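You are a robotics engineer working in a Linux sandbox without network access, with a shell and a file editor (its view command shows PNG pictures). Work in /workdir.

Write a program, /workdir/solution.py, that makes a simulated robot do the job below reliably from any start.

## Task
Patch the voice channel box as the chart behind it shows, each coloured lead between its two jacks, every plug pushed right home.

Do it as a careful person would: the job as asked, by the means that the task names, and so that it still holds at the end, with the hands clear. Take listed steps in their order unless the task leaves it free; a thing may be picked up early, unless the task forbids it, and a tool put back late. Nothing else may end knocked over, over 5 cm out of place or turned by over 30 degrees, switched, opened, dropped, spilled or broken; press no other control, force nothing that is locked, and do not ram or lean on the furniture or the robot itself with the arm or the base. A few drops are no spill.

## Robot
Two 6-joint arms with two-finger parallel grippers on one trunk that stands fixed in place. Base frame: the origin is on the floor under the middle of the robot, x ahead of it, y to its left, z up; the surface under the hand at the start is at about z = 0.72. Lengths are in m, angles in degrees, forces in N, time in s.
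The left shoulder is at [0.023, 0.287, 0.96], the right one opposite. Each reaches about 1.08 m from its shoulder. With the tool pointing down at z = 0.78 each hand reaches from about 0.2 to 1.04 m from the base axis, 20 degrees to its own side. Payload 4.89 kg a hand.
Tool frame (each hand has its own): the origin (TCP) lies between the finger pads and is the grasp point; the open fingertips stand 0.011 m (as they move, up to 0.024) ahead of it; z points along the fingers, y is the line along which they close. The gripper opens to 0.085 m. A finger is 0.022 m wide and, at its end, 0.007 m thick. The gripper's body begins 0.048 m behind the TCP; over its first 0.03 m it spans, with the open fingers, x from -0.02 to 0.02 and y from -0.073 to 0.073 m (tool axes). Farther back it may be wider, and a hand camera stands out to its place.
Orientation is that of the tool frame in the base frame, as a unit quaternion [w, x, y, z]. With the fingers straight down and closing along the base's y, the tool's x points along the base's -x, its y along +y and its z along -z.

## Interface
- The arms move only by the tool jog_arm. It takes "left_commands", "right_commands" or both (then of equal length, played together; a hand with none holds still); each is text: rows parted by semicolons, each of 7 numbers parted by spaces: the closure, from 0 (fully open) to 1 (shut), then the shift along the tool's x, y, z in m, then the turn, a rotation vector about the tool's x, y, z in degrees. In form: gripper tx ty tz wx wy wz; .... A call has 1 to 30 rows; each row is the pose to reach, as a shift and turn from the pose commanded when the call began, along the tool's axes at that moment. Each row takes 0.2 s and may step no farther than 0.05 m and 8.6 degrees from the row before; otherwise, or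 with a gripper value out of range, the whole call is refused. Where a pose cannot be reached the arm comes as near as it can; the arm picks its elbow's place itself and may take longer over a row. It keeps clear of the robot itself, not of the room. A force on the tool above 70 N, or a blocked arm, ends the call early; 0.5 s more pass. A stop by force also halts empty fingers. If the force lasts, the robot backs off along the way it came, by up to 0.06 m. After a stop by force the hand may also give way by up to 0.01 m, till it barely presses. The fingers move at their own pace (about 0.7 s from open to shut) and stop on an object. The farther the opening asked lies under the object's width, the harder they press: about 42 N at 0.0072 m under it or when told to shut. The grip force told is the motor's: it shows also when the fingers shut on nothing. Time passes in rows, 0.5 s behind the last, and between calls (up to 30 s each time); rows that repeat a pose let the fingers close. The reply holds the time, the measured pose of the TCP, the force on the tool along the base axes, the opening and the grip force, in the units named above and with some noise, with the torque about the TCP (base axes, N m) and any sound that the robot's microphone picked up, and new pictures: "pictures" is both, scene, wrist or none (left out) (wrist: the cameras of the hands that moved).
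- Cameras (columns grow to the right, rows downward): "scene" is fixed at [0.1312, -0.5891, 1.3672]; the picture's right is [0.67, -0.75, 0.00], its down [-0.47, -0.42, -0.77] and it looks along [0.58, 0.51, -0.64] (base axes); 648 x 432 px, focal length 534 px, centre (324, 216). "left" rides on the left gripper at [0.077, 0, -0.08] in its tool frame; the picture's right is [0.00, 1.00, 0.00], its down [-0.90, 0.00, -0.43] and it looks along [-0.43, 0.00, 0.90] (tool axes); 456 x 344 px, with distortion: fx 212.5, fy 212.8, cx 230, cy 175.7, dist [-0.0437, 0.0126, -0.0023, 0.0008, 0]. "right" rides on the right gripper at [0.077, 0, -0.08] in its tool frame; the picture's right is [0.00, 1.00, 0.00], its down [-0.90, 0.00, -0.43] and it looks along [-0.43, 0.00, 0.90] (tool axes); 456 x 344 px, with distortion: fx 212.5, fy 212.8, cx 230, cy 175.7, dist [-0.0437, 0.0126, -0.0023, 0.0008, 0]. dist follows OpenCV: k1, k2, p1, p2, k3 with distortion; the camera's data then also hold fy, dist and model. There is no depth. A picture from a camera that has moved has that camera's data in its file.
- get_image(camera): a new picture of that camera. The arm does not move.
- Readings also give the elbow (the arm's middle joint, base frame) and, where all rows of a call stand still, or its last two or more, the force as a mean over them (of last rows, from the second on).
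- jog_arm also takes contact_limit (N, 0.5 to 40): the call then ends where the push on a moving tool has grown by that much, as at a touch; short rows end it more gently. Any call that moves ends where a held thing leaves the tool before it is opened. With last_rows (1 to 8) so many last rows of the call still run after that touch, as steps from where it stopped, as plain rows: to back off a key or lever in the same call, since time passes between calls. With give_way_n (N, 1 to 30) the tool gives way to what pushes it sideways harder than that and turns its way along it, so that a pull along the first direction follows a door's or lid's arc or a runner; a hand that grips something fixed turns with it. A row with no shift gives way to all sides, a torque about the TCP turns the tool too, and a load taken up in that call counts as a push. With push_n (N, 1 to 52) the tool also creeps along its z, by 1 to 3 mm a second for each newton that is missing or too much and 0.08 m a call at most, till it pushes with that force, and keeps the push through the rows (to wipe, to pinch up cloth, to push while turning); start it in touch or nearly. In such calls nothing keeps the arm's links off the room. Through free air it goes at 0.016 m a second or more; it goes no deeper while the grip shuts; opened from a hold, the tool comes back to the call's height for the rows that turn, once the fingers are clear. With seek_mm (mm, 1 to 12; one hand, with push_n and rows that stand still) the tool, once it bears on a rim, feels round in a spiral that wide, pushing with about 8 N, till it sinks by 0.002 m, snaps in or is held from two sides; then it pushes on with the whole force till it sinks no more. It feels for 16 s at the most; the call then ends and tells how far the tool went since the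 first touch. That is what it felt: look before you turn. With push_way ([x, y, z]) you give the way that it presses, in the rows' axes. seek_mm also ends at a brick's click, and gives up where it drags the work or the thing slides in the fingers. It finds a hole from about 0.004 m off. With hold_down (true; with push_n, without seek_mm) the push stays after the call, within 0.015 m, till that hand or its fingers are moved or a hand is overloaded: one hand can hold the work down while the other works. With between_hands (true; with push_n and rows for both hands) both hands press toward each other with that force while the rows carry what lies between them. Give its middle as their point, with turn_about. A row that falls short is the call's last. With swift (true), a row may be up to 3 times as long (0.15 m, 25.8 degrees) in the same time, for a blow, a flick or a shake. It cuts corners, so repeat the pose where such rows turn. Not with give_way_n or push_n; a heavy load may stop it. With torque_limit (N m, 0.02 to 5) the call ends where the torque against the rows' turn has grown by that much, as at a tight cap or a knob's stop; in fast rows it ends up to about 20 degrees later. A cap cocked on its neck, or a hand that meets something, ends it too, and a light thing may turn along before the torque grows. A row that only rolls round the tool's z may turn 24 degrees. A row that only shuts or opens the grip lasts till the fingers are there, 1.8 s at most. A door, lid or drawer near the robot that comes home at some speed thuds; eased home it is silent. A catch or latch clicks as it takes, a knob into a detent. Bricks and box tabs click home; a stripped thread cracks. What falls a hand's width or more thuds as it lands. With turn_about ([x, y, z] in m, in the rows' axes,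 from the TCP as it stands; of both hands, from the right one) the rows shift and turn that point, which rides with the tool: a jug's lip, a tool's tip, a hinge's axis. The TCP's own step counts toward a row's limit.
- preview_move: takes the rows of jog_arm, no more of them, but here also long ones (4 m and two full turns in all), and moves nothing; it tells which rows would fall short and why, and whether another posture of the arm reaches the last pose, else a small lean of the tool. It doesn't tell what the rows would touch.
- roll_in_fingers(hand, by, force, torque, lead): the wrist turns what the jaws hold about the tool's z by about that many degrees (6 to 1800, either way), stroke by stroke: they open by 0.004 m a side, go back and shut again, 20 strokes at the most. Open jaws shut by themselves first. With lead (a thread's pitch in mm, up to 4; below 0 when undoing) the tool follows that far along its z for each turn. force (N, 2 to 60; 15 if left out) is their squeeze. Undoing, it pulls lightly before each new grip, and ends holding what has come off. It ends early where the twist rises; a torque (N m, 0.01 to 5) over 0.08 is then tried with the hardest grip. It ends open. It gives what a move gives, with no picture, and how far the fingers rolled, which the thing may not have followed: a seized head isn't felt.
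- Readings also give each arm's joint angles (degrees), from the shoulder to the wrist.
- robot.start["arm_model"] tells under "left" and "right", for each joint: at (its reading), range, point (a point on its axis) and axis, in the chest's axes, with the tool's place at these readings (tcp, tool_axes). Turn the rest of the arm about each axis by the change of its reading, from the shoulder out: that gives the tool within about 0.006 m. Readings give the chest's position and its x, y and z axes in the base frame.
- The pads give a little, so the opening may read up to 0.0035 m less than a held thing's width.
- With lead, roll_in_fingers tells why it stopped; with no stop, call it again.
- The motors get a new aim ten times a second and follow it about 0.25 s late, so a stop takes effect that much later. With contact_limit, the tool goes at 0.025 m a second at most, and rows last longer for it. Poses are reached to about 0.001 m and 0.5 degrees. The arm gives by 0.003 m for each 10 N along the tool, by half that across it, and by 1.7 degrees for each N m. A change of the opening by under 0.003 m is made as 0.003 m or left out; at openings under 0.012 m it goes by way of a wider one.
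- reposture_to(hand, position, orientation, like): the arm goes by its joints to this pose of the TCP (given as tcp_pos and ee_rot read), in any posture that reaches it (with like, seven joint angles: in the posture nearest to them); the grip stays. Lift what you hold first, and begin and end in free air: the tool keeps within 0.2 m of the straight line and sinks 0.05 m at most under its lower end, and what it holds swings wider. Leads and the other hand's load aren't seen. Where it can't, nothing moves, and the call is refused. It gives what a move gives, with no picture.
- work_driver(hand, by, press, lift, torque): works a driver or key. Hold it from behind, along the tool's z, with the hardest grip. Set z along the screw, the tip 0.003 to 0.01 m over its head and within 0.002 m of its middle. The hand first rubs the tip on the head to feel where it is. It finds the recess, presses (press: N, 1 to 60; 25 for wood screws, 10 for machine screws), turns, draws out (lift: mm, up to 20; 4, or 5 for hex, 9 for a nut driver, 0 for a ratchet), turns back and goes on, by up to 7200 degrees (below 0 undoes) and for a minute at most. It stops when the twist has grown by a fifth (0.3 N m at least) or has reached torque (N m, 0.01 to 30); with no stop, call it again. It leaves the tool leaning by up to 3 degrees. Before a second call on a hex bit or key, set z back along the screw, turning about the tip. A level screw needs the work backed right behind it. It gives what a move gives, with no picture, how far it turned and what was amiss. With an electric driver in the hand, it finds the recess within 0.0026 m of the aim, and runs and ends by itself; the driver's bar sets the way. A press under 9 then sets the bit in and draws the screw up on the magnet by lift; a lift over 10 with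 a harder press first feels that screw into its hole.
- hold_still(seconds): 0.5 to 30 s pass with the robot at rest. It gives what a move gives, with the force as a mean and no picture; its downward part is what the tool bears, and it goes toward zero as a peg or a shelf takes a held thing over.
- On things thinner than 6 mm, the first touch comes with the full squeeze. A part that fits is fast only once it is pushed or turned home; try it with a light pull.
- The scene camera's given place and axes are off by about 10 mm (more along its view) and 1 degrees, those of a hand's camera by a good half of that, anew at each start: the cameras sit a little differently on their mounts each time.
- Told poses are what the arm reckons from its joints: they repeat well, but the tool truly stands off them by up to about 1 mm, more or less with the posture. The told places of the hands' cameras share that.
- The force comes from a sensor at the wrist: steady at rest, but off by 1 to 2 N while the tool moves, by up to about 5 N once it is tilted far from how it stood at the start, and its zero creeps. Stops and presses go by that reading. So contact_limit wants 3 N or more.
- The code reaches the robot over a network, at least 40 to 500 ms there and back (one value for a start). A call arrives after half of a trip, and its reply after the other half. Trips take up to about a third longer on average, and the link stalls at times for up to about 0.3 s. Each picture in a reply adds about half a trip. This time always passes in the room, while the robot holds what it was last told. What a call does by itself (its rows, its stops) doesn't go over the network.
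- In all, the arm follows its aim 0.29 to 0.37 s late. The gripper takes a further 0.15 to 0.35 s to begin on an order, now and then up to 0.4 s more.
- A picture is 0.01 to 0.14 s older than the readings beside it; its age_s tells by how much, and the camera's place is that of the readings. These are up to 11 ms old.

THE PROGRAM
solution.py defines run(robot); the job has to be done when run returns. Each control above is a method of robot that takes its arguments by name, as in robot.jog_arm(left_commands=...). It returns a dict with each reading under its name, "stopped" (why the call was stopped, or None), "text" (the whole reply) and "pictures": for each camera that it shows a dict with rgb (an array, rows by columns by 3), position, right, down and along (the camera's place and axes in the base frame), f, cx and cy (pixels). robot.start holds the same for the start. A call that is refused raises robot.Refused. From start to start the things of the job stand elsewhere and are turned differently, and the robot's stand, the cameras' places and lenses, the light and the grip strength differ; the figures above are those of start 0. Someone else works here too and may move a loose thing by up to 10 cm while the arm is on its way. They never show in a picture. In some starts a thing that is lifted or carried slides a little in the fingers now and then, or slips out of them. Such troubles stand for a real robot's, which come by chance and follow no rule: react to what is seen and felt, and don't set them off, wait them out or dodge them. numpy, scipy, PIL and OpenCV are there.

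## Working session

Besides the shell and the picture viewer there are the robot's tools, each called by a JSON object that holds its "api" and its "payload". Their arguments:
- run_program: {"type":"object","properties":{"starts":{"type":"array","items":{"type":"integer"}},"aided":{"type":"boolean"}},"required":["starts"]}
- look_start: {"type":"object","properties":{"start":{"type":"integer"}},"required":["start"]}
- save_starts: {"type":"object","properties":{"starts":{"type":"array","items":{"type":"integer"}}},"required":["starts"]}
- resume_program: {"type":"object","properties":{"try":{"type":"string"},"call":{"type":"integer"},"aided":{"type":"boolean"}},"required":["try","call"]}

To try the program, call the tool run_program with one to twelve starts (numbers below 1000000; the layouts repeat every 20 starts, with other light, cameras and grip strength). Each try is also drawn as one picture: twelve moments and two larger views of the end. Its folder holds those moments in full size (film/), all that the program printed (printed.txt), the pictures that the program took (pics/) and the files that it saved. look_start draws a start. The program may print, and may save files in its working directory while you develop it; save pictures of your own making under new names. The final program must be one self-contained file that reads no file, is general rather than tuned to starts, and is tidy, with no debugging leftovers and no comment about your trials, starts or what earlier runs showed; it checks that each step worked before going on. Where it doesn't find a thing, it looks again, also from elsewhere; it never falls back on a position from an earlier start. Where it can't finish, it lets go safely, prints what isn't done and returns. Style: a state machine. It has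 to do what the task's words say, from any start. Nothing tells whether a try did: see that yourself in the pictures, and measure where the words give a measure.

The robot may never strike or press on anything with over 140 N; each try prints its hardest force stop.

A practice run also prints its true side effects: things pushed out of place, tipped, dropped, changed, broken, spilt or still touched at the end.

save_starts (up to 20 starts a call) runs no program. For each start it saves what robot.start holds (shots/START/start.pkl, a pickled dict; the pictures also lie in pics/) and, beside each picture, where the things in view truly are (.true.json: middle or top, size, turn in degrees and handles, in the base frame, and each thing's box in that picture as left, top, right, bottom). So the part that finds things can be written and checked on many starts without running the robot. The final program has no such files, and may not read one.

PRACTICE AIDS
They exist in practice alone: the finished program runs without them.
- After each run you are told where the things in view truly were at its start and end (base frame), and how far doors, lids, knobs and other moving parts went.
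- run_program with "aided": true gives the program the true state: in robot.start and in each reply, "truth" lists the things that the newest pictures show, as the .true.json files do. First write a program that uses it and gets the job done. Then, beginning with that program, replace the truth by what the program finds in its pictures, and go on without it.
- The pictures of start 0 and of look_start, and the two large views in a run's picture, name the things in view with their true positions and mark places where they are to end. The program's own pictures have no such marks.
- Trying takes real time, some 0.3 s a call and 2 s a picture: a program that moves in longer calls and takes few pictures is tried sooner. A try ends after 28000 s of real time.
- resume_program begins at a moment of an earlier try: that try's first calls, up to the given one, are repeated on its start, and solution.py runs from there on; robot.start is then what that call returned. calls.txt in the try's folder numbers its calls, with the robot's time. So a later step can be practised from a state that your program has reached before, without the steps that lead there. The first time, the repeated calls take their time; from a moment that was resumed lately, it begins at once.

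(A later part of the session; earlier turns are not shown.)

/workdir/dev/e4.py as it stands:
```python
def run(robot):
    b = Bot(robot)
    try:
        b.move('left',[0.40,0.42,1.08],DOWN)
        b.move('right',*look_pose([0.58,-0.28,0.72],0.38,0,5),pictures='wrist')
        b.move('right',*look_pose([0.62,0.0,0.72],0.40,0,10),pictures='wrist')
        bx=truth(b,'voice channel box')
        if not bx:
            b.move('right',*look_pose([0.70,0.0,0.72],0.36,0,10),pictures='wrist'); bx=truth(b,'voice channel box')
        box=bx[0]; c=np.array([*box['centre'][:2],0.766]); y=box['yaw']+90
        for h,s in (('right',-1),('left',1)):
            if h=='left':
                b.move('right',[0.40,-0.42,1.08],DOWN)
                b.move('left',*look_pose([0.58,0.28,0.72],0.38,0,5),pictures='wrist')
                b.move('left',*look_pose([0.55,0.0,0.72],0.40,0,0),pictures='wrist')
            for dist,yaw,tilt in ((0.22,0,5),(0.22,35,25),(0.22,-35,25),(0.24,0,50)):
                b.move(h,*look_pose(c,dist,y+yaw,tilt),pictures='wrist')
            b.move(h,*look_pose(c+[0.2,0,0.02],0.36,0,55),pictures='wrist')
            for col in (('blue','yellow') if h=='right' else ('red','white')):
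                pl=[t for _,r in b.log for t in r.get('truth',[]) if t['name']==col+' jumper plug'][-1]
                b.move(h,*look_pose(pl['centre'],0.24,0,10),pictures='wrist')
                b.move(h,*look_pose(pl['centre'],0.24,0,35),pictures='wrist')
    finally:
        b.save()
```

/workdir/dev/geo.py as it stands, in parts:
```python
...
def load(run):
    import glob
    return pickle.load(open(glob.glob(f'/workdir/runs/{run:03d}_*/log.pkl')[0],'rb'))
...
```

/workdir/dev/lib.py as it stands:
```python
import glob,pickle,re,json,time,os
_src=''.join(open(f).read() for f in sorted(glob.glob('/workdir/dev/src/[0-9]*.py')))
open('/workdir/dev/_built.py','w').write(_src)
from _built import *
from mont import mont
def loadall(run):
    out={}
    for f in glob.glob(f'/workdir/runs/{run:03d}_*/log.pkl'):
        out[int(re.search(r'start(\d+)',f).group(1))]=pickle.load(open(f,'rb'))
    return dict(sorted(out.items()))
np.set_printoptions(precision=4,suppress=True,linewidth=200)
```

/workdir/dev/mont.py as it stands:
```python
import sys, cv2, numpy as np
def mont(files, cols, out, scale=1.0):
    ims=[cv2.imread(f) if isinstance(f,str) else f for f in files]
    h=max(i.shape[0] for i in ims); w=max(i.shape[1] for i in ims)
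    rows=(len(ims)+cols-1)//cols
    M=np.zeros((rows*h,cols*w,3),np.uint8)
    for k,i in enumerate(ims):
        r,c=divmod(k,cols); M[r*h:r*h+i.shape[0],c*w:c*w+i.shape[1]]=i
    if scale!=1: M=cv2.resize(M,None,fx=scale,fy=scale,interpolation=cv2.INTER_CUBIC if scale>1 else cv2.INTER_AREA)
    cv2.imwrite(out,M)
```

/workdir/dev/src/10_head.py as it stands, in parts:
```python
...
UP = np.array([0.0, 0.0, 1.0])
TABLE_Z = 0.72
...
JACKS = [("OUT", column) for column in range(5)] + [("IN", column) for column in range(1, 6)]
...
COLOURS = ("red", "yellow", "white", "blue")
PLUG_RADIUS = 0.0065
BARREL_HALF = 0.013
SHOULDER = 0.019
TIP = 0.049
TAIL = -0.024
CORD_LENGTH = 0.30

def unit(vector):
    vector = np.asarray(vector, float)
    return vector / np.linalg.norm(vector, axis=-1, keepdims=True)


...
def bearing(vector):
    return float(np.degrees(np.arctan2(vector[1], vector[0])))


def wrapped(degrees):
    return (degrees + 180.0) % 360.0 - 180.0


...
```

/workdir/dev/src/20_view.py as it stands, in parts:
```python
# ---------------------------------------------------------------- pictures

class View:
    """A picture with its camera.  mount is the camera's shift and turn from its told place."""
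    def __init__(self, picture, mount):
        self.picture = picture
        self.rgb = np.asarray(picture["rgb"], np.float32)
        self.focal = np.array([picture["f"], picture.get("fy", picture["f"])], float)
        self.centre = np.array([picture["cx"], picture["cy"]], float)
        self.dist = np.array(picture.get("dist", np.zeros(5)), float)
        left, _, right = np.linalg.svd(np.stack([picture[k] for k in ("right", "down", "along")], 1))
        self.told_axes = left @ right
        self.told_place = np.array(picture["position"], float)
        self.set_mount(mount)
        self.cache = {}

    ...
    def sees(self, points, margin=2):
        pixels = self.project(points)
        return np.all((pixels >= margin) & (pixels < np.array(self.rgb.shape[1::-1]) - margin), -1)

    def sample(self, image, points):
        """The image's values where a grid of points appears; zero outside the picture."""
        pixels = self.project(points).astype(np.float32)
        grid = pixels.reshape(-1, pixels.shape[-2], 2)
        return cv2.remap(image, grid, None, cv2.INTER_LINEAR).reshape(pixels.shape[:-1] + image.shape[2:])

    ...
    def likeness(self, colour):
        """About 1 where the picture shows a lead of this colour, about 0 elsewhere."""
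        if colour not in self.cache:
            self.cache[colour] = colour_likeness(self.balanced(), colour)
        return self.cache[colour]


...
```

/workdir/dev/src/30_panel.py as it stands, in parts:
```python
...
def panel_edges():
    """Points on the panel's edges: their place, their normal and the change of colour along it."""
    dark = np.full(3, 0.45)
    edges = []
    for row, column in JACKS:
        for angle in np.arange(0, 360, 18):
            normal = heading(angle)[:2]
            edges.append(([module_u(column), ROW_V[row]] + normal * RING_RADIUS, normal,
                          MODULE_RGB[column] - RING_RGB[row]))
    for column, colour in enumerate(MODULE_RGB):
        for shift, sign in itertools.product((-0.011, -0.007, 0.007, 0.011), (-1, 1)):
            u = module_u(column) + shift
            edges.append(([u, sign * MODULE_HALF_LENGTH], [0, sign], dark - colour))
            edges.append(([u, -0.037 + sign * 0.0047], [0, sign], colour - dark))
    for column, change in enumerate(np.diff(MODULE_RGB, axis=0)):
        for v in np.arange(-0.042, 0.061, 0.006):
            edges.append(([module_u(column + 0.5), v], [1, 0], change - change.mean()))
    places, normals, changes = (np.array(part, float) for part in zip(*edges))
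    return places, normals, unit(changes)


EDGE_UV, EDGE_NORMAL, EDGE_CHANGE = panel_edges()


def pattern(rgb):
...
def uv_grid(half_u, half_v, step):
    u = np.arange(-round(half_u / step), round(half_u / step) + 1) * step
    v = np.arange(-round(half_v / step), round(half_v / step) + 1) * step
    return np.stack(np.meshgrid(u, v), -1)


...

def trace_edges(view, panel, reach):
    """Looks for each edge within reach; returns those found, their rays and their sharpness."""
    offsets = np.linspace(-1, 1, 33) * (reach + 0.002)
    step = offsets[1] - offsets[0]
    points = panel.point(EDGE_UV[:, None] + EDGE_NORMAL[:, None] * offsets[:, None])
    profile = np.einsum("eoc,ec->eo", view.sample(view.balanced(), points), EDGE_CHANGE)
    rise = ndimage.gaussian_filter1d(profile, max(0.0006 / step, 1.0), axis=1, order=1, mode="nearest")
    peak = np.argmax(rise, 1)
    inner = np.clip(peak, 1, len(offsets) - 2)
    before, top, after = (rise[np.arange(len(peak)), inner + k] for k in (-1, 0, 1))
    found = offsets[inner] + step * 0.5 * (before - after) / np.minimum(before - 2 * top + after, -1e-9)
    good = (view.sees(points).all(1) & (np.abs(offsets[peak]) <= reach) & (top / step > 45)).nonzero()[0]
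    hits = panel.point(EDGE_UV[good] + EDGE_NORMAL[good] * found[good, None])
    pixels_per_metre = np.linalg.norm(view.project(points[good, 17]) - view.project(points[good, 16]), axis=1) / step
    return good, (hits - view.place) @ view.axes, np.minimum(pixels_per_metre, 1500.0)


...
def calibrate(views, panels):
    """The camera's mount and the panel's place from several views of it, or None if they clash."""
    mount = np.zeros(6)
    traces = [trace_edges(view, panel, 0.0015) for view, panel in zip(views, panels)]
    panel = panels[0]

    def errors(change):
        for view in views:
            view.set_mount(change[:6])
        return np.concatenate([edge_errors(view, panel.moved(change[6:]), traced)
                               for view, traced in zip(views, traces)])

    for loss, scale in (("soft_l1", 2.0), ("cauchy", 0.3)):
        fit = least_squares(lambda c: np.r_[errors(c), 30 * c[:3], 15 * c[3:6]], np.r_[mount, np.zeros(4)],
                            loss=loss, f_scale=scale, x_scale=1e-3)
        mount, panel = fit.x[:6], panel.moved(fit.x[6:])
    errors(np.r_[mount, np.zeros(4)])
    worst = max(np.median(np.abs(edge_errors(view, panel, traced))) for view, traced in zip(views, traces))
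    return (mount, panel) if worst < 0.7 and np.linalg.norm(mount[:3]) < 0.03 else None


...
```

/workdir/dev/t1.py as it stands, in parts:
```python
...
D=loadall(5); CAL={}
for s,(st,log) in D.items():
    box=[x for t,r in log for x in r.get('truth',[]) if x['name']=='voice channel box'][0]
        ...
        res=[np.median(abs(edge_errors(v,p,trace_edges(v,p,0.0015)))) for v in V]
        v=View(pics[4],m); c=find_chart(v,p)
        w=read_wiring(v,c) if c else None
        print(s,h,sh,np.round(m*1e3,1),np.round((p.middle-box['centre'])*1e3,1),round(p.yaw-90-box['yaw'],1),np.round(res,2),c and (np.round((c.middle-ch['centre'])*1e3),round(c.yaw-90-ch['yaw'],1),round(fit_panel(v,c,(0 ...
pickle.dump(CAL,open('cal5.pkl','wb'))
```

```bash
cd /workdir/dev; python3 - <<'E'
import re
p='src/20_view.py'; s=open(p).read()
s=s.replace('np.array([picture["cx"], picture["cy"]], float)','np.array([picture["cx"], picture["cy"]], float) - 0.5')
open(p,'w').write(s)
p='src/30_panel.py'; s=open(p).read()
s=s.replace('''EDGE_UV, EDGE_NORMAL, EDGE_CHANGE = panel_edges()
''','''EDGE_UV, EDGE_NORMAL, EDGE_CHANGE = panel_edges()
ON_RING = np.arange(len(EDGE_UV)) < 20 * len(JACKS)
''')
s=s.replace('''def trace_edges(view, panel, reach):''','''def trace_edges(view, panel, reach, wanted=True):''')
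s=s.replace('''(view.sees(points).all(1) & (np.abs''','''(wanted & view.sees(points).all(1) & (np.abs''')
s=s.replace("trace_edges(view, panel, 0.0015) for view","trace_edges(view, panel, 0.0015, ON_RING) for view")
s=s.replace('''        for v in np.arange(-0.042, 0.061, 0.006):''','''        for v in np.arange(-0.042, 0.061, 0.009):''')
s=s.replace("worst < 0.7","worst < 0.6")
open(p,'w').write(s)
E
cat > src/40_plugs.py <<'E'
# ---------------------------------------------------------------- plugs

@dataclass
class Plug:
    """A plug: the middle of its barrel and the way that its pin points."""
    colour: str
    middle: np.ndarray
    way: np.ndarray
    score: float = 0.0

    def point(self, along):
        return self.middle + np.multiply.outer(along, self.way)


class Outline:
    """How much of its lead's colour a plug shows at points along and across it."""

    def __init__(self, white, step):
        along, across = np.mgrid[-0.027:0.058 if white else 0.027:step, -0.0105:0.0106:step]
        cone = np.interp(along, [TAIL, -BARREL_HALF], [0.0023, 0.0044])
        radius = np.select([along < -BARREL_HALF, along < SHOULDER, along < TIP], [cone, PLUG_RADIUS, 0.0032], 0.0)

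        def soft(inside):
            return 0.5 + 0.5 * np.tanh(inside / 0.001)

        def part(start, end, width):
            return soft(along - start) * soft(end - along) * soft(width - np.abs(across))

        body = part(-1.0, -BARREL_HALF, cone) + part(-BARREL_HALF, BARREL_HALF, PLUG_RADIUS)
        weight = np.ones_like(body)
        if white:
            collar, pin = part(BARREL_HALF, SHOULDER, PLUG_RADIUS), part(SHOULDER, TIP, 0.0028)
            body = body + 0.65 * collar + 0.45 * pin
            weight = np.where(along > SHOULDER + 0.006, 0.3, 1.0) * (1 - 0.7 * (collar + pin))
        self.along, self.across = along.ravel(), across.ravel()
        self.toward = np.sqrt(np.maximum(radius ** 2 - across ** 2, 0.0)).ravel()
        self.weight = weight.ravel() / weight.sum()
        centred = body.ravel() - self.weight @ body.ravel()
        self.signal = self.weight * centred / np.sqrt(self.weight @ centred ** 2)

    def match(self, view, colour, middles, ways):
        """Correlation of the picture with plugs at these poses; a pale one counts for less."""
        across = unit(np.cross(ways, view.place - middles))
        toward = np.cross(across, ways)
        points = middles[:, None] + np.einsum("kp,kni->npi", [self.along, self.across, self.toward],
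                                              [ways, across, toward])
        seen = view.sample(view.likeness(colour), points)
        seen = seen - (seen @ self.weight)[:, None]
        return seen @ self.signal / np.sqrt(seen ** 2 @ self.weight + 0.003)


OUTLINES = {(white, fine): Outline(white, 0.001 if fine else 0.0021)
            for white in (False, True) for fine in (False, True)}


def direction(yaw, pitch):
    return np.stack([np.cos(yaw) * np.cos(pitch), np.sin(yaw) * np.cos(pitch), np.sin(pitch) + 0 * yaw], -1)


def fit_plug(views, plug, free):
    """Draws a plug onto the pictures; its height and slope change only if they are free."""
    outline = OUTLINES[plug.colour == "white", True]
    start = np.r_[plug.middle[:2], np.arctan2(plug.way[1], plug.way[0]), plug.middle[2], np.arcsin(plug.way[2])]
    count = 5 if free else 3
    steps = np.array([0.002, 0.002, 0.1, 0.002, 0.1])

    def pose(change):
        x, y, yaw, z, pitch = start + np.r_[change, np.zeros(5 - count)] * steps
        return np.array([[x, y, z]]), direction(yaw, pitch)[None]

    def scores(change):
        return [outline.match(view, plug.colour, *pose(change))[0] for view in views]

    fit = minimize(lambda change: -np.mean(scores(change)), np.zeros(count), method="Nelder-Mead",
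                   options={"initial_simplex": np.r_[np.zeros((1, count)), np.eye(count)],
                            "xatol": 0.03, "fatol": 3e-4, "maxfev": 400})
    middle, way = pose(fit.x)
    return Plug(plug.colour, middle[0], way[0], float(-fit.fun))


def barrel_spots(views, colour, middle, half, heights):
    """Places where all the pictures show a patch of the colour about as wide as a barrel."""
    step = 0.002
    grid = np.pad(uv_grid(*half, step), ((0, 0), (0, 0), (0, 1))) + [middle[0], middle[1], 0.0]
    small, large, larger = (cv2.getStructuringElement(cv2.MORPH_ELLIPSE, (n, n)) for n in (4, 11, 13))

    def narrow(view, height):
        seen = view.sample(view.likeness(colour), grid + UP * height)
        return cv2.erode(seen, small) - cv2.dilate(cv2.erode(seen, large), larger)

    strength = np.array([cv2.GaussianBlur(np.min([narrow(view, height) for view in views], 0), (0, 0), 1.5)
                         for height in heights])
    level, best = strength.argmax(0), strength.max(0)
    peaks = np.argwhere((best == ndimage.maximum_filter(best, 9)) & (best > 0.25))
    peaks = sorted(map(tuple, peaks), key=lambda at: -best[at])[:14]
    return [grid[at] + UP * heights[level[at]] for at in peaks]


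def plug_at(views, colour, spot):
    """The plug that best explains a patch of colour, lying level if the pictures allow that."""
    outline = OUTLINES[colour == "white", False]
    yaws = np.radians(np.arange(0, 360, 15.0))

    def first_guess(centre, pitches):
        ways = np.concatenate([direction(yaws, np.radians(pitch)) for pitch in pitches])
        shifts = np.repeat([-0.007, 0.0, 0.007], len(ways))
        ways = np.tile(ways, (3, 1))
        middles = centre + ways * shifts[:, None]
        scores = np.mean([outline.match(view, colour, middles, ways) for view in views], 0)
        best = np.argmax(scores)
        return Plug(colour, middles[best], ways[best], scores[best])

    guess = first_guess(spot, (0, -25, -50, -75, 25, 50))
    if guess.score < 0.4:
        return guess
    free = fit_plug(views, guess, True)
    if free.middle[2] < TABLE_Z + 0.02:
        ray = np.mean([unit(free.middle - view.place) for view in views], 0)
        on_table = free.middle + ray * (TABLE_Z + PLUG_RADIUS - free.middle[2]) / ray[2]
        level = fit_plug(views, first_guess(on_table, (0,)), False)
        if level.score > free.score - 0.012:
            return level
    return free


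def find_plugs(views, colour, middle, half):
    """The plugs of one colour in a region that two or more pictures show, the clearest first."""
    heights = TABLE_Z + PLUG_RADIUS + np.arange(0.0, 0.085, 0.0077)
    plugs = [plug_at(views, colour, spot) for spot in barrel_spots(views, colour, middle, half, heights)]
    kept = []
    for plug in sorted(plugs, key=lambda plug: -plug.score):
        if plug.score > PLUG_SCORE and all(np.linalg.norm(plug.middle - other.middle) > 0.011 for other in kept):
            kept.append(plug)
    return kept


E
sed -i 's/^CORD_LENGTH = 0.30/CORD_LENGTH = 0.30\nPLUG_SCORE = 0.55/' src/10_head.py
sed -i 's/^for s,(st,log) in D.items():/for s,(st,log) in D.items():/; s/        v=View(pics\[4\],m); c=find_chart(v,p)/        continue/' t1.py; python3 t1.py
cat > t3.py <<'E'
from lib import *
D=loadall(5); CAL=pickle.load(open('cal5.pkl','rb'))
ER=[]
for (s,h),(m,mid,yaw) in CAL.items():
    st,log=D[s]
    R=[r for t,r in log if h in r.get('pictures',{})]
    for col,k in zip(('blue','yellow') if h=='right' else ('red','white'),(-4,-2)):
        V=[View(R[k+i]['pictures'][h],m) for i in (0,1)]
        tr=[t for t in R[k]['truth'] if t['name']==col+' jumper plug']
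        t0=time.time(); P=find_plugs(V,col,tr[-1]['centre'],(0.15,0.2)); out=[]
        for p in P:
            c=p.point(0.0135); t=min(tr,key=lambda t:np.linalg.norm(c-t['centre'])); e=c-t['centre']; e[2]+=0.0005
            if np.linalg.norm(e)>0.012: out.append(f'FALSE {p.score:.2f} {np.round(c,3)}'); continue
            da=wrapped(bearing(p.way)-t['yaw']+90); ER.append([e@p.way*1e3,e@np.cross(UP,p.way)*1e3,e[2]*1e3,da if abs(da)<20 else np.nan,p.score,COLOURS.index(col)])
            out.append(f'ok {p.score:.2f}'+('' if p.way[2]==0 and abs(da)<3 else f' da{da:.0f} z{e[2]*1e3:.1f} w{p.way[2]:.2f}'))
        print(s,col,out,round(time.time()-t0,1))
ER=np.array(ER)
for c in range(4): e=ER[ER[:,5]==c]; print(COLOURS[c],len(e),np.nanmean(e,0)[:5],np.nanstd(e,0)[:5])
E
python3 t3.py
```

```text
0 red ['ok 0.94', 'ok 0.94'] 0.6
0 white ['ok 0.94', 'ok 0.92'] 0.8
0 blue ['ok 0.96', 'ok 0.96'] 0.6
0 yellow ['ok 0.93', 'ok 0.93', 'FALSE 0.78 [ 0.572 -0.164  0.762]', 'FALSE 0.73 [ 0.565 -0.186  0.764]', 'FALSE 0.67 [ 0.628 -0.183  0.766]', 'FALSE 0.66 [ 0.542 -0.226  0.818]'] 1.3
1 red ['ok 0.94', 'ok 0.93'] 0.6
1 white ['ok 0.94', 'ok 0.94', 'FALSE 0.65 [0.895 0.142 0.776]', 'FALSE 0.65 [0.902 0.133 0.766]', 'FALSE 0.63 [0.839 0.135 0.781]'] 1.3
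1 blue ['ok 0.95', 'ok 0.95', 'FALSE 0.83 [ 0.656 -0.005  0.763]', 'FALSE 0.80 [ 0.662 -0.004  0.764]', 'FALSE 0.79 [ 0.665 -0.028  0.763]', 'FALSE 0.68 [ 0.66  -0.028  0.814]'] 1.4
1 yellow ['ok 0.94', 'ok 0.94', 'FALSE 0.67 [ 0.558 -0.422  0.768]'] 0.8
2 red ['ok 0.94', 'ok 0.93', 'FALSE 0.78 [0.787 0.085 0.74 ]', 'FALSE 0.71 [0.723 0.128 0.79 ]', 'FALSE 0.70 [0.75 0.11 0.77]'] 1.1
2 white ['ok 0.94', 'ok 0.93'] 0.7
2 blue ['ok 0.97', 'ok 0.97', 'FALSE 0.62 [ 0.611 -0.017  0.79 ]'] 0.7
2 yellow ['ok 0.93', 'ok 0.93'] 0.5
4 red ['ok 0.94', 'ok 0.94'] 0.5
4 white ['ok 0.95 da-6 z-0.0 w0.00', 'ok 0.89 da158 z-0.0 w0.00'] 1.0
4 blue ['ok 0.97', 'ok 0.96', 'FALSE 0.82 [ 0.618 -0.086  0.763]', 'FALSE 0.82 [ 0.616 -0.062  0.763]', 'FALSE 0.79 [ 0.623 -0.061  0.763]'] 1.0
4 yellow ['ok 0.94', 'ok 0.94', 'FALSE 0.64 [ 0.714 -0.132  0.765]'] 0.5
5 red ['ok 0.94', 'ok 0.94', 'FALSE 0.69 [0.668 0.106 0.82 ]'] 0.7
5 white ['ok 0.93', 'ok 0.91'] 0.5
5 blue ['ok 0.95', 'ok 0.94', 'FALSE 0.82 [ 0.65  -0.038  0.763]', 'FALSE 0.82 [ 0.644 -0.061  0.765]', 'FALSE 0.70 [ 0.609 -0.124  0.726]', 'FALSE 0.64 [ 0.706 -0.067  0.762]'] 0.9
5 yellow ['ok 0.94', 'ok 0.94'] 0.4
6 red ['ok 0.95', 'ok 0.94'] 0.4
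6 white ['ok 0.94', 'ok 0.92'] 0.4
6 blue ['ok 0.97 da-2 z0.9 w-0.09', 'ok 0.96', 'FALSE 0.85 [ 0.617 -0.094  0.763]', 'FALSE 0.78 [ 0.607 -0.118  0.769]', 'FALSE 0.65 [ 0.589 -0.13   0.793]'] 0.8
6 yellow ['ok 0.93', 'ok 0.93'] 0.3
7 red ['ok 0.94', 'ok 0.94'] 0.3
7 white ['ok 0.93', 'ok 0.90'] 0.5
7 blue ['ok 0.95', 'ok 0.94', 'FALSE 0.68 [ 0.658 -0.156  0.806]'] 0.4
7 yellow ['ok 0.95 da-0 z2.1 w-0.12', 'ok 0.95 da-1 z2.1 w-0.12'] 0.3
9 red ['ok 0.95', 'ok 0.94'] 0.3
9 white ['ok 0.92'] 0.3
9 blue ['ok 0.95', 'ok 0.95', 'FALSE 0.82 [ 0.7   -0.077  0.772]', 'FALSE 0.69 [ 0.693 -0.113  0.805]', 'FALSE 0.68 [ 0.782 -0.062  0.768]'] 0.5
9 yellow ['ok 0.93', 'ok 0.92', 'FALSE 0.69 [ 0.697 -0.113  0.8  ]', 'FALSE 0.69 [ 0.713 -0.115  0.77 ]'] 0.5
15 red ['ok 0.95 da0 z1.1 w-0.12', 'ok 0.95 da1 z1.0 w-0.14', 'FALSE 0.73 [0.758 0.202 0.782]'] 0.4
15 white ['ok 0.93', 'ok 0.89', 'FALSE 0.57 [0.837 0.304 0.756]'] 0.7
15 blue ['ok 0.97', 'ok 0.97', 'FALSE 0.70 [0.61  0.013 0.82 ]', 'FALSE 0.63 [0.681 0.044 0.783]'] 0.6
15 yellow ['ok 0.95 da-1 z0.6 w-0.18', 'ok 0.93'] 0.3
16 red ['ok 0.94', 'ok 0.94'] 0.3
16 white ['ok 0.93', 'ok 0.91'] 0.4
16 blue ['ok 0.96 da0 z1.4 w-0.10', 'ok 0.96', 'FALSE 0.80 [0.692 0.052 0.78 ]', 'FALSE 0.71 [0.694 0.01  0.825]', 'FALSE 0.69 [0.781 0.034 0.764]', 'FALSE 0.60 [0.723 0.027 0.812]', 'FALSE 0.56 [0.792 0.07  0.771]'] 1.0
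16 yellow ['ok 0.93', 'ok 0.92'] 0.3
17 red ['ok 0.95', 'ok 0.93', 'FALSE 0.65 [0.803 0.062 0.751]', 'FALSE 0.65 [0.793 0.038 0.76 ]', 'FALSE 0.61 [0.815 0.025 0.748]', 'FALSE 0.58 [0.802 0.016 0.726]'] 0.8
17 white ['ok 0.96', 'ok 0.92'] 0.5
17 blue ['ok 0.96', 'ok 0.96'] 0.3
17 yellow ['ok 0.94', 'ok 0.94', 'FALSE 0.78 [ 0.786 -0.555  0.818]'] 0.4
19 red ['ok 0.94', 'ok 0.94'] 0.3
19 white ['ok 0.95', 'ok 0.95', 'FALSE 0.71 [0.839 0.151 0.727]', 'FALSE 0.55 [0.805 0.128 0.773]'] 1.1
19 blue ['ok 0.95', 'ok 0.95'] 0.4
19 yellow ['ok 0.94', 'ok 0.94'] 0.4
red 24 [-0.9131 -0.3993  0.0883  0.0432  0.9412] [0.5814 0.6089 0.293  0.3996 0.005 ]
yellow 24 [-1.1616 -0.2351  0.1988 -0.1347  0.9355] [0.4782 0.6232 0.5794 0.6    0.0078]
white 23 [-0.5605  0.2347 -0.     -0.2351  0.928 ] [0.8129 0.7092 0.     1.4127 0.0178]
blue 24 [-1.0067 -0.1809  0.0978 -0.2023  0.9567] [0.5865 0.6196 0.3312 0.5384 0.0092]
```

```bash
cd /workdir/dev; ls; cat src/10_head.py src/20_view.py
```

```text
_built.py
a1.py
base.py
cal5.pkl
e1.py
e2.py
e3.py
e4.py
geo.py
lib.py
m0.png
m1.png
m2.png
m3.png
mont.py
show.py
src
t1.py
t2.py
t3.py
z.png
z2.png
"""Patches the voice channel box as its chart shows.

The hand cameras are calibrated on the box's panel, the wiring is read from the chart, and the
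leads are patched one by one.  A plug is taken from the table with the hand slanted along it, so
that a quarter turn of the wrist points the pin down with the hand in front of the jack.  A plug
that cannot be taken like that is first carried to a free spot in front of the box.
"""
import itertools
from dataclasses import dataclass

import cv2
import numpy as np
from scipy import ndimage
from scipy.optimize import least_squares, minimize
from scipy.spatial import cKDTree
from scipy.spatial.transform import Rotation

HANDS = ("left", "right")
SIDE = {"left": 1.0, "right": -1.0}
UP = np.array([0.0, 0.0, 1.0])
TABLE_Z = 0.72

# The box and its panel: u runs to the right, v toward the front edge.
PANEL_HEIGHT = 0.046
BOX_HALF = np.array([0.140, 0.070])
MODULE_WIDTH = 0.041
MODULE_HALF_LENGTH = 0.066
RING_RADIUS = 0.0096
ROW_V = {"OUT": -0.002, "IN": 0.040}
MODULES = ("MIC PRE", "GATE", "DE-ESS", "COMP", "EQ", "REC")
MODULE_RGB = np.array([(1.55, 0.60, 0.55), (0.78, 0.78, 0.78), (0.45, 0.98, 0.62),
                       (0.50, 0.80, 1.30), (1.50, 1.15, 0.45), (1.00, 0.75, 1.20)])
RING_RGB = {"OUT": np.full(3, 2.0), "IN": np.full(3, 0.4)}
JACKS = [("OUT", column) for column in range(5)] + [("IN", column) for column in range(1, 6)]

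# The chart: a leaning sheet with an enlarged drawing of the panel.
CHART_SLOPE = 62.0
CHART_SCALE = 1.178
CHART_DRAWING_UP = 0.179
CHART_HALF_WIDTH = 0.21
CHART_LENGTH = 0.30

# A plug, measured along its axis from the barrel's middle toward the tip.
COLOURS = ("red", "yellow", "white", "blue")
PLUG_RADIUS = 0.0065
BARREL_HALF = 0.013
SHOULDER = 0.019
TIP = 0.049
TAIL = -0.024
CORD_LENGTH = 0.30
PLUG_SCORE = 0.55


def unit(vector):
    vector = np.asarray(vector, float)
    return vector / np.linalg.norm(vector, axis=-1, keepdims=True)


def heading(degrees):
    """Level unit vector, turned from straight ahead to the left."""
    angle = np.radians(degrees)
    return np.array([np.cos(angle), np.sin(angle), 0.0])


def bearing(vector):
    return float(np.degrees(np.arctan2(vector[1], vector[0])))


def wrapped(degrees):
    return (degrees + 180.0) % 360.0 - 180.0


def flat_distance(a, b):
    return np.linalg.norm((np.asarray(a) - np.asarray(b))[..., :2], axis=-1)


def segment_distance(points, start, end):
    run = end - start
    share = np.clip((points - start) @ run / max(run @ run, 1e-12), 0.0, 1.0)
    return np.linalg.norm(points - start - share[..., None] * run, axis=-1)


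# ---------------------------------------------------------------- pictures

class View:
    """A picture with its camera.  mount is the camera's shift and turn from its told place."""

    def __init__(self, picture, mount):
        self.picture = picture
        self.rgb = np.asarray(picture["rgb"], np.float32)
        self.focal = np.array([picture["f"], picture.get("fy", picture["f"])], float)
        self.centre = np.array([picture["cx"], picture["cy"]], float) - 0.5
        self.dist = np.array(picture.get("dist", np.zeros(5)), float)
        left, _, right = np.linalg.svd(np.stack([picture[k] for k in ("right", "down", "along")], 1))
        self.told_axes = left @ right
        self.told_place = np.array(picture["position"], float)
        self.set_mount(mount)
        self.cache = {}

    def set_mount(self, mount):
        self.place = self.told_place + self.told_axes @ mount[:3]
        self.axes = self.told_axes @ Rotation.from_rotvec(mount[3:]).as_matrix()

    def project(self, points):
        local = (np.asarray(points) - self.place) @ self.axes
        depth = np.maximum(local[..., 2], 1e-3)
        x, y = np.clip(local[..., 0] / depth, -2, 2), np.clip(local[..., 1] / depth, -2, 2)
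        k1, k2, p1, p2, k3 = self.dist
        r = x * x + y * y
        gain = 1 + r * (k1 + r * (k2 + r * k3))
        bent = np.stack([x * gain + 2 * p1 * x * y + p2 * (r + 2 * x * x),
                         y * gain + p1 * (r + 2 * y * y) + 2 * p2 * x * y], -1)
        return np.where(local[..., 2:] > 0.01, bent * self.focal + self.centre, -1e3)

    def sees(self, points, margin=2):
        pixels = self.project(points)
        return np.all((pixels >= margin) & (pixels < np.array(self.rgb.shape[1::-1]) - margin), -1)

    def sample(self, image, points):
        """The image's values where a grid of points appears; zero outside the picture."""
        pixels = self.project(points).astype(np.float32)
        grid = pixels.reshape(-1, pixels.shape[-2], 2)
        return cv2.remap(image, grid, None, cv2.INTER_LINEAR).reshape(pixels.shape[:-1] + image.shape[2:])

    def table_colour(self):
        if "table" not in self.cache:
            x, y = np.mgrid[0.30:0.85:0.005, -0.45:0.45:0.005]
            points = np.stack([x, y, np.full_like(x, TABLE_Z)], -1)
            seen = self.sample(self.rgb, points)[self.sees(points)]
            if len(seen) < 200:
                seen = self.rgb.reshape(-1, 3)
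            top = seen.max(1)
            grey = seen[(top - seen.min(1) < 0.25 * top) & (top > 55)]
            self.cache["table"] = np.median(grey, 0) if len(grey) > 20 else np.full(3, 110.0, np.float32)
        return self.cache["table"]

    def balanced(self):
        """The picture in units of the table's grey."""
        if "balanced" not in self.cache:
            self.cache["balanced"] = self.rgb / self.table_colour()
        return self.cache["balanced"]

    def likeness(self, colour):
        """About 1 where the picture shows a lead of this colour, about 0 elsewhere."""
        if colour not in self.cache:
            self.cache[colour] = colour_likeness(self.balanced(), colour)
        return self.cache[colour]


def colour_likeness(rgb, colour):
    r, g, b = rgb[..., 0], rgb[..., 1], rgb[..., 2]
    top = rgb.max(-1) + 0.15
    if colour == "red":
        value = (r - np.maximum(g, b) - np.abs(g - b)) / top / 0.55
    elif colour == "yellow":
        value = (np.minimum(r, g) - b - np.maximum(np.abs(r - 1.15 * g) - 0.2 * g, 0)) / top / 0.58
    elif colour == "blue":
        value = (b - r - 2 * np.maximum(r - g, 0) - 2 * np.maximum(g - 0.8 * b, 0)) / top / 0.57
    else:
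        value = (rgb.min(-1) - 0.5 * (rgb.max(-1) - rgb.min(-1)) - 0.85) / 0.75
    return np.clip(value, 0.0, 1.2).astype(np.float32)
```

```bash
cd /workdir/dev; cat src/30_panel.py
```

```text
# ---------------------------------------------------------------- the panel and the chart

def module_u(column):
    return (column - 2.5) * MODULE_WIDTH


@dataclass
class Panel:
    """The box's panel, or its drawing on the chart.  yaw is the way that its back edge lies."""
    middle: np.ndarray
    yaw: float
    slope: float = 0.0
    scale: float = 1.0

    def axes(self):
        slope = np.radians(self.slope)
        return np.array([heading(self.yaw - 90), -heading(self.yaw) * np.cos(slope) - UP * np.sin(slope)])

    def point(self, uv):
        return self.middle + np.asarray(uv) @ self.axes() * self.scale

    def jack(self, jack):
        return self.point([module_u(jack[1]), ROW_V[jack[0]]])

    def moved(self, change):
        return Panel(self.middle + change[:3], self.yaw + np.degrees(change[3]), self.slope, self.scale)

    def gap_to(self, other):
        corners = np.array([[-1, -1], [-1, 1], [1, -1], [1, 1]]) * BOX_HALF
        return flat_distance(self.point(corners), other.point(corners)).max()


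def panel_edges():
    """Points on the panel's edges: their place, their normal and the change of colour along it."""
    dark = np.full(3, 0.45)
    edges = []
    for row, column in JACKS:
        for angle in np.arange(0, 360, 18):
            normal = heading(angle)[:2]
            edges.append(([module_u(column), ROW_V[row]] + normal * RING_RADIUS, normal,
                          MODULE_RGB[column] - RING_RGB[row]))
    for column, colour in enumerate(MODULE_RGB):
        for shift, sign in itertools.product((-0.011, -0.007, 0.007, 0.011), (-1, 1)):
            u = module_u(column) + shift
            edges.append(([u, sign * MODULE_HALF_LENGTH], [0, sign], dark - colour))
            edges.append(([u, -0.037 + sign * 0.0047], [0, sign], colour - dark))
    for column, change in enumerate(np.diff(MODULE_RGB, axis=0)):
        for v in np.arange(-0.042, 0.061, 0.009):
            edges.append(([module_u(column + 0.5), v], [1, 0], change - change.mean()))
    places, normals, changes = (np.array(part, float) for part in zip(*edges))
    return places, normals, unit(changes)


EDGE_UV, EDGE_NORMAL, EDGE_CHANGE = panel_edges()
ON_RING = np.arange(len(EDGE_UV)) < 20 * len(JACKS)


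def pattern(rgb):
    """Hue and brightness, scaled so that they count alike in matching."""
    total = rgb.sum(-1) + 0.6
    return np.stack([(rgb[..., 0] - rgb[..., 1]) / total, (rgb[..., 2] - rgb[..., 1]) / total,
                     0.04 * np.minimum(total, 6.0)], -1).astype(np.float32)


def uv_grid(half_u, half_v, step):
    u = np.arange(-round(half_u / step), round(half_u / step) + 1) * step
    v = np.arange(-round(half_v / step), round(half_v / step) + 1) * step
    return np.stack(np.meshgrid(u, v), -1)


def panel_colours(uv):
    """What the bare panel shows at these places."""
    u, v = uv[..., 0], uv[..., 1]
    column = np.clip(np.floor(u / MODULE_WIDTH + 3), 0, 5).astype(int)
    rgb = MODULE_RGB[column]
    rgb[(np.abs(u - module_u(column)) < 0.014) & (np.abs(v + 0.037) < 0.0047)] = 0.45
    for row, jack_column in JACKS:
        radius = np.hypot(u - module_u(jack_column), v - ROW_V[row])
        rgb[radius < RING_RADIUS] = RING_RGB[row]
        rgb[radius < 0.0036] = 0.4
    rgb[(np.abs(u) > 3 * MODULE_WIDTH) | (np.abs(v) > MODULE_HALF_LENGTH)] = 0.5
    return rgb


def match_panel(view, guesses, reach_u, reach_v):
    """Slides the panel's pattern over the plane of each guess and returns the best fit."""
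    step = 0.003
    template = pattern(cv2.GaussianBlur(panel_colours(uv_grid(0.129, 0.072, step)), (0, 0), 0.7))
    image = pattern(cv2.GaussianBlur(view.balanced(), (0, 0), 0.8))
    grid = uv_grid(0.129 + reach_u, 0.072 + reach_v, step)
    half = np.array(template.shape[:2]) // 2
    best, best_score = None, -1.0
    for guess in guesses:
        seen = view.sample(image, guess.point(grid))
        seen[::2, ::2] += 0.02
        scores = cv2.matchTemplate(seen, template, cv2.TM_CCOEFF_NORMED)
        at = np.unravel_index(np.argmax(scores), scores.shape)
        if scores[at] > best_score:
            best_score = scores[at]
            best = Panel(guess.point(grid[tuple(at + half)]), guess.yaw, guess.slope, guess.scale)
    return best


def trace_edges(view, panel, reach, wanted=True):
    """Looks for each edge within reach; returns those found, their rays and their sharpness."""
    offsets = np.linspace(-1, 1, 33) * (reach + 0.002)
    step = offsets[1] - offsets[0]
    points = panel.point(EDGE_UV[:, None] + EDGE_NORMAL[:, None] * offsets[:, None])
    profile = np.einsum("eoc,ec->eo", view.sample(view.balanced(), points), EDGE_CHANGE)
    rise = ndimage.gaussian_filter1d(profile, max(0.0006 / step, 1.0), axis=1, order=1, mode="nearest")
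    peak = np.argmax(rise, 1)
    inner = np.clip(peak, 1, len(offsets) - 2)
    before, top, after = (rise[np.arange(len(peak)), inner + k] for k in (-1, 0, 1))
    found = offsets[inner] + step * 0.5 * (before - after) / np.minimum(before - 2 * top + after, -1e-9)
    good = (wanted & view.sees(points).all(1) & (np.abs(offsets[peak]) <= reach) & (top / step > 45)).nonzero()[0]
    hits = panel.point(EDGE_UV[good] + EDGE_NORMAL[good] * found[good, None])
    pixels_per_metre = np.linalg.norm(view.project(points[good, 17]) - view.project(points[good, 16]), axis=1) / step
    return good, (hits - view.place) @ view.axes, np.minimum(pixels_per_metre, 1500.0)


def edge_errors(view, panel, traced):
    """How far the traced edges lie from those of this panel, in about pixels."""
    good, rays, pixels_per_metre = traced
    axes = panel.axes()
    normal = np.cross(*axes)
    rays = rays @ view.axes.T
    hits = view.place + rays * ((panel.middle - view.place) @ normal / (rays @ normal))[:, None]
    uv = (hits - panel.middle) @ axes.T / panel.scale
    return np.sum((uv - EDGE_UV[good]) * EDGE_NORMAL[good], 1) * pixels_per_metre


def fit_panel(view, panel, reaches=(0.006, 0.004, 0.002, 0.0015)):
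    """Draws a panel onto the edges in the picture; returns it and the share of edges that agree."""
    errors = np.zeros(0)
    for reach in reaches:
        traced = trace_edges(view, panel, reach)
        if len(traced[0]) < 30:
            return panel, 0.0
        fit = least_squares(lambda c: np.r_[edge_errors(view, panel.moved(c), traced), 100 * c[2]],
                            np.zeros(4), loss="cauchy", f_scale=250 * reach, x_scale=[1e-3, 1e-3, 1e-3, 1e-2])
        panel, errors = panel.moved(fit.x), fit.fun[:-1]
    return panel, np.count_nonzero(np.abs(errors) < 0.6) / len(EDGE_UV)


def find_box(view, near=None):
    """The box's panel in this picture, or None."""
    if near is not None:
        panel, share = fit_panel(view, near, (0.003, 0.002, 0.0015))
        if share > 0.4:
            return panel
    middle = np.array([0.68, 0.0, TABLE_Z + PANEL_HEIGHT])
    guess = match_panel(view, [Panel(middle, yaw) for yaw in range(-60, 61, 4)], 0.36, 0.30)
    panel, share = fit_panel(view, guess)
    return panel if share > 0.4 else None


def calibrate(views, panels):
    """The camera's mount and the panel's place from several views of it, or None if they clash."""
    mount = np.zeros(6)
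    traces = [trace_edges(view, panel, 0.0015, ON_RING) for view, panel in zip(views, panels)]
    panel = panels[0]

    def errors(change):
        for view in views:
            view.set_mount(change[:6])
        return np.concatenate([edge_errors(view, panel.moved(change[6:]), traced)
                               for view, traced in zip(views, traces)])

    for loss, scale in (("soft_l1", 2.0), ("cauchy", 0.3)):
        fit = least_squares(lambda c: np.r_[errors(c), 30 * c[:3], 15 * c[3:6]], np.r_[mount, np.zeros(4)],
                            loss=loss, f_scale=scale, x_scale=1e-3)
        mount, panel = fit.x[:6], panel.moved(fit.x[6:])
    errors(np.r_[mount, np.zeros(4)])
    worst = max(np.median(np.abs(edge_errors(view, panel, traced))) for view, traced in zip(views, traces))
    return (mount, panel) if worst < 0.6 and np.linalg.norm(mount[:3]) < 0.03 else None


def find_chart(view, box):
    """The drawing on the chart behind the box, or None."""
    height = TABLE_Z + CHART_DRAWING_UP * np.sin(np.radians(CHART_SLOPE))
    guesses = [Panel(np.array([box.middle[0] + back, box.middle[1], height]), yaw, CHART_SLOPE, CHART_SCALE)
               for back in np.arange(0.12, 0.42, 0.015) for yaw in range(-20, 21, 5)]
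    chart, share = fit_panel(view, match_panel(view, guesses, 0.21, 0.012))
    return chart if share > 0.35 else None


def read_wiring(view, chart):
    """The two jacks of each colour as the chart marks them, or None if some are hidden."""
    margin = np.array([[u, v] for u in (-0.145, 0.145) for v in np.linspace(-0.06, 0.06, 9)])
    paper = np.percentile(view.sample(view.rgb, chart.point(margin)), 75, axis=0)
    wiring = {colour: [] for colour in COLOURS}
    for jack in JACKS:
        spots = chart.point(uv_grid(0.001, 0.001, 0.001) + [module_u(jack[1]), ROW_V[jack[0]]])
        rgb = view.sample(view.rgb, spots).mean((0, 1)) / paper * 1.7
        scores = {colour: colour_likeness(rgb, colour) for colour in COLOURS}
        colour = max(scores, key=scores.get)
        if scores[colour] > 0.55:
            wiring[colour].append(jack)
    return wiring if all(len(jacks) == 2 for jacks in wiring.values()) else None
```

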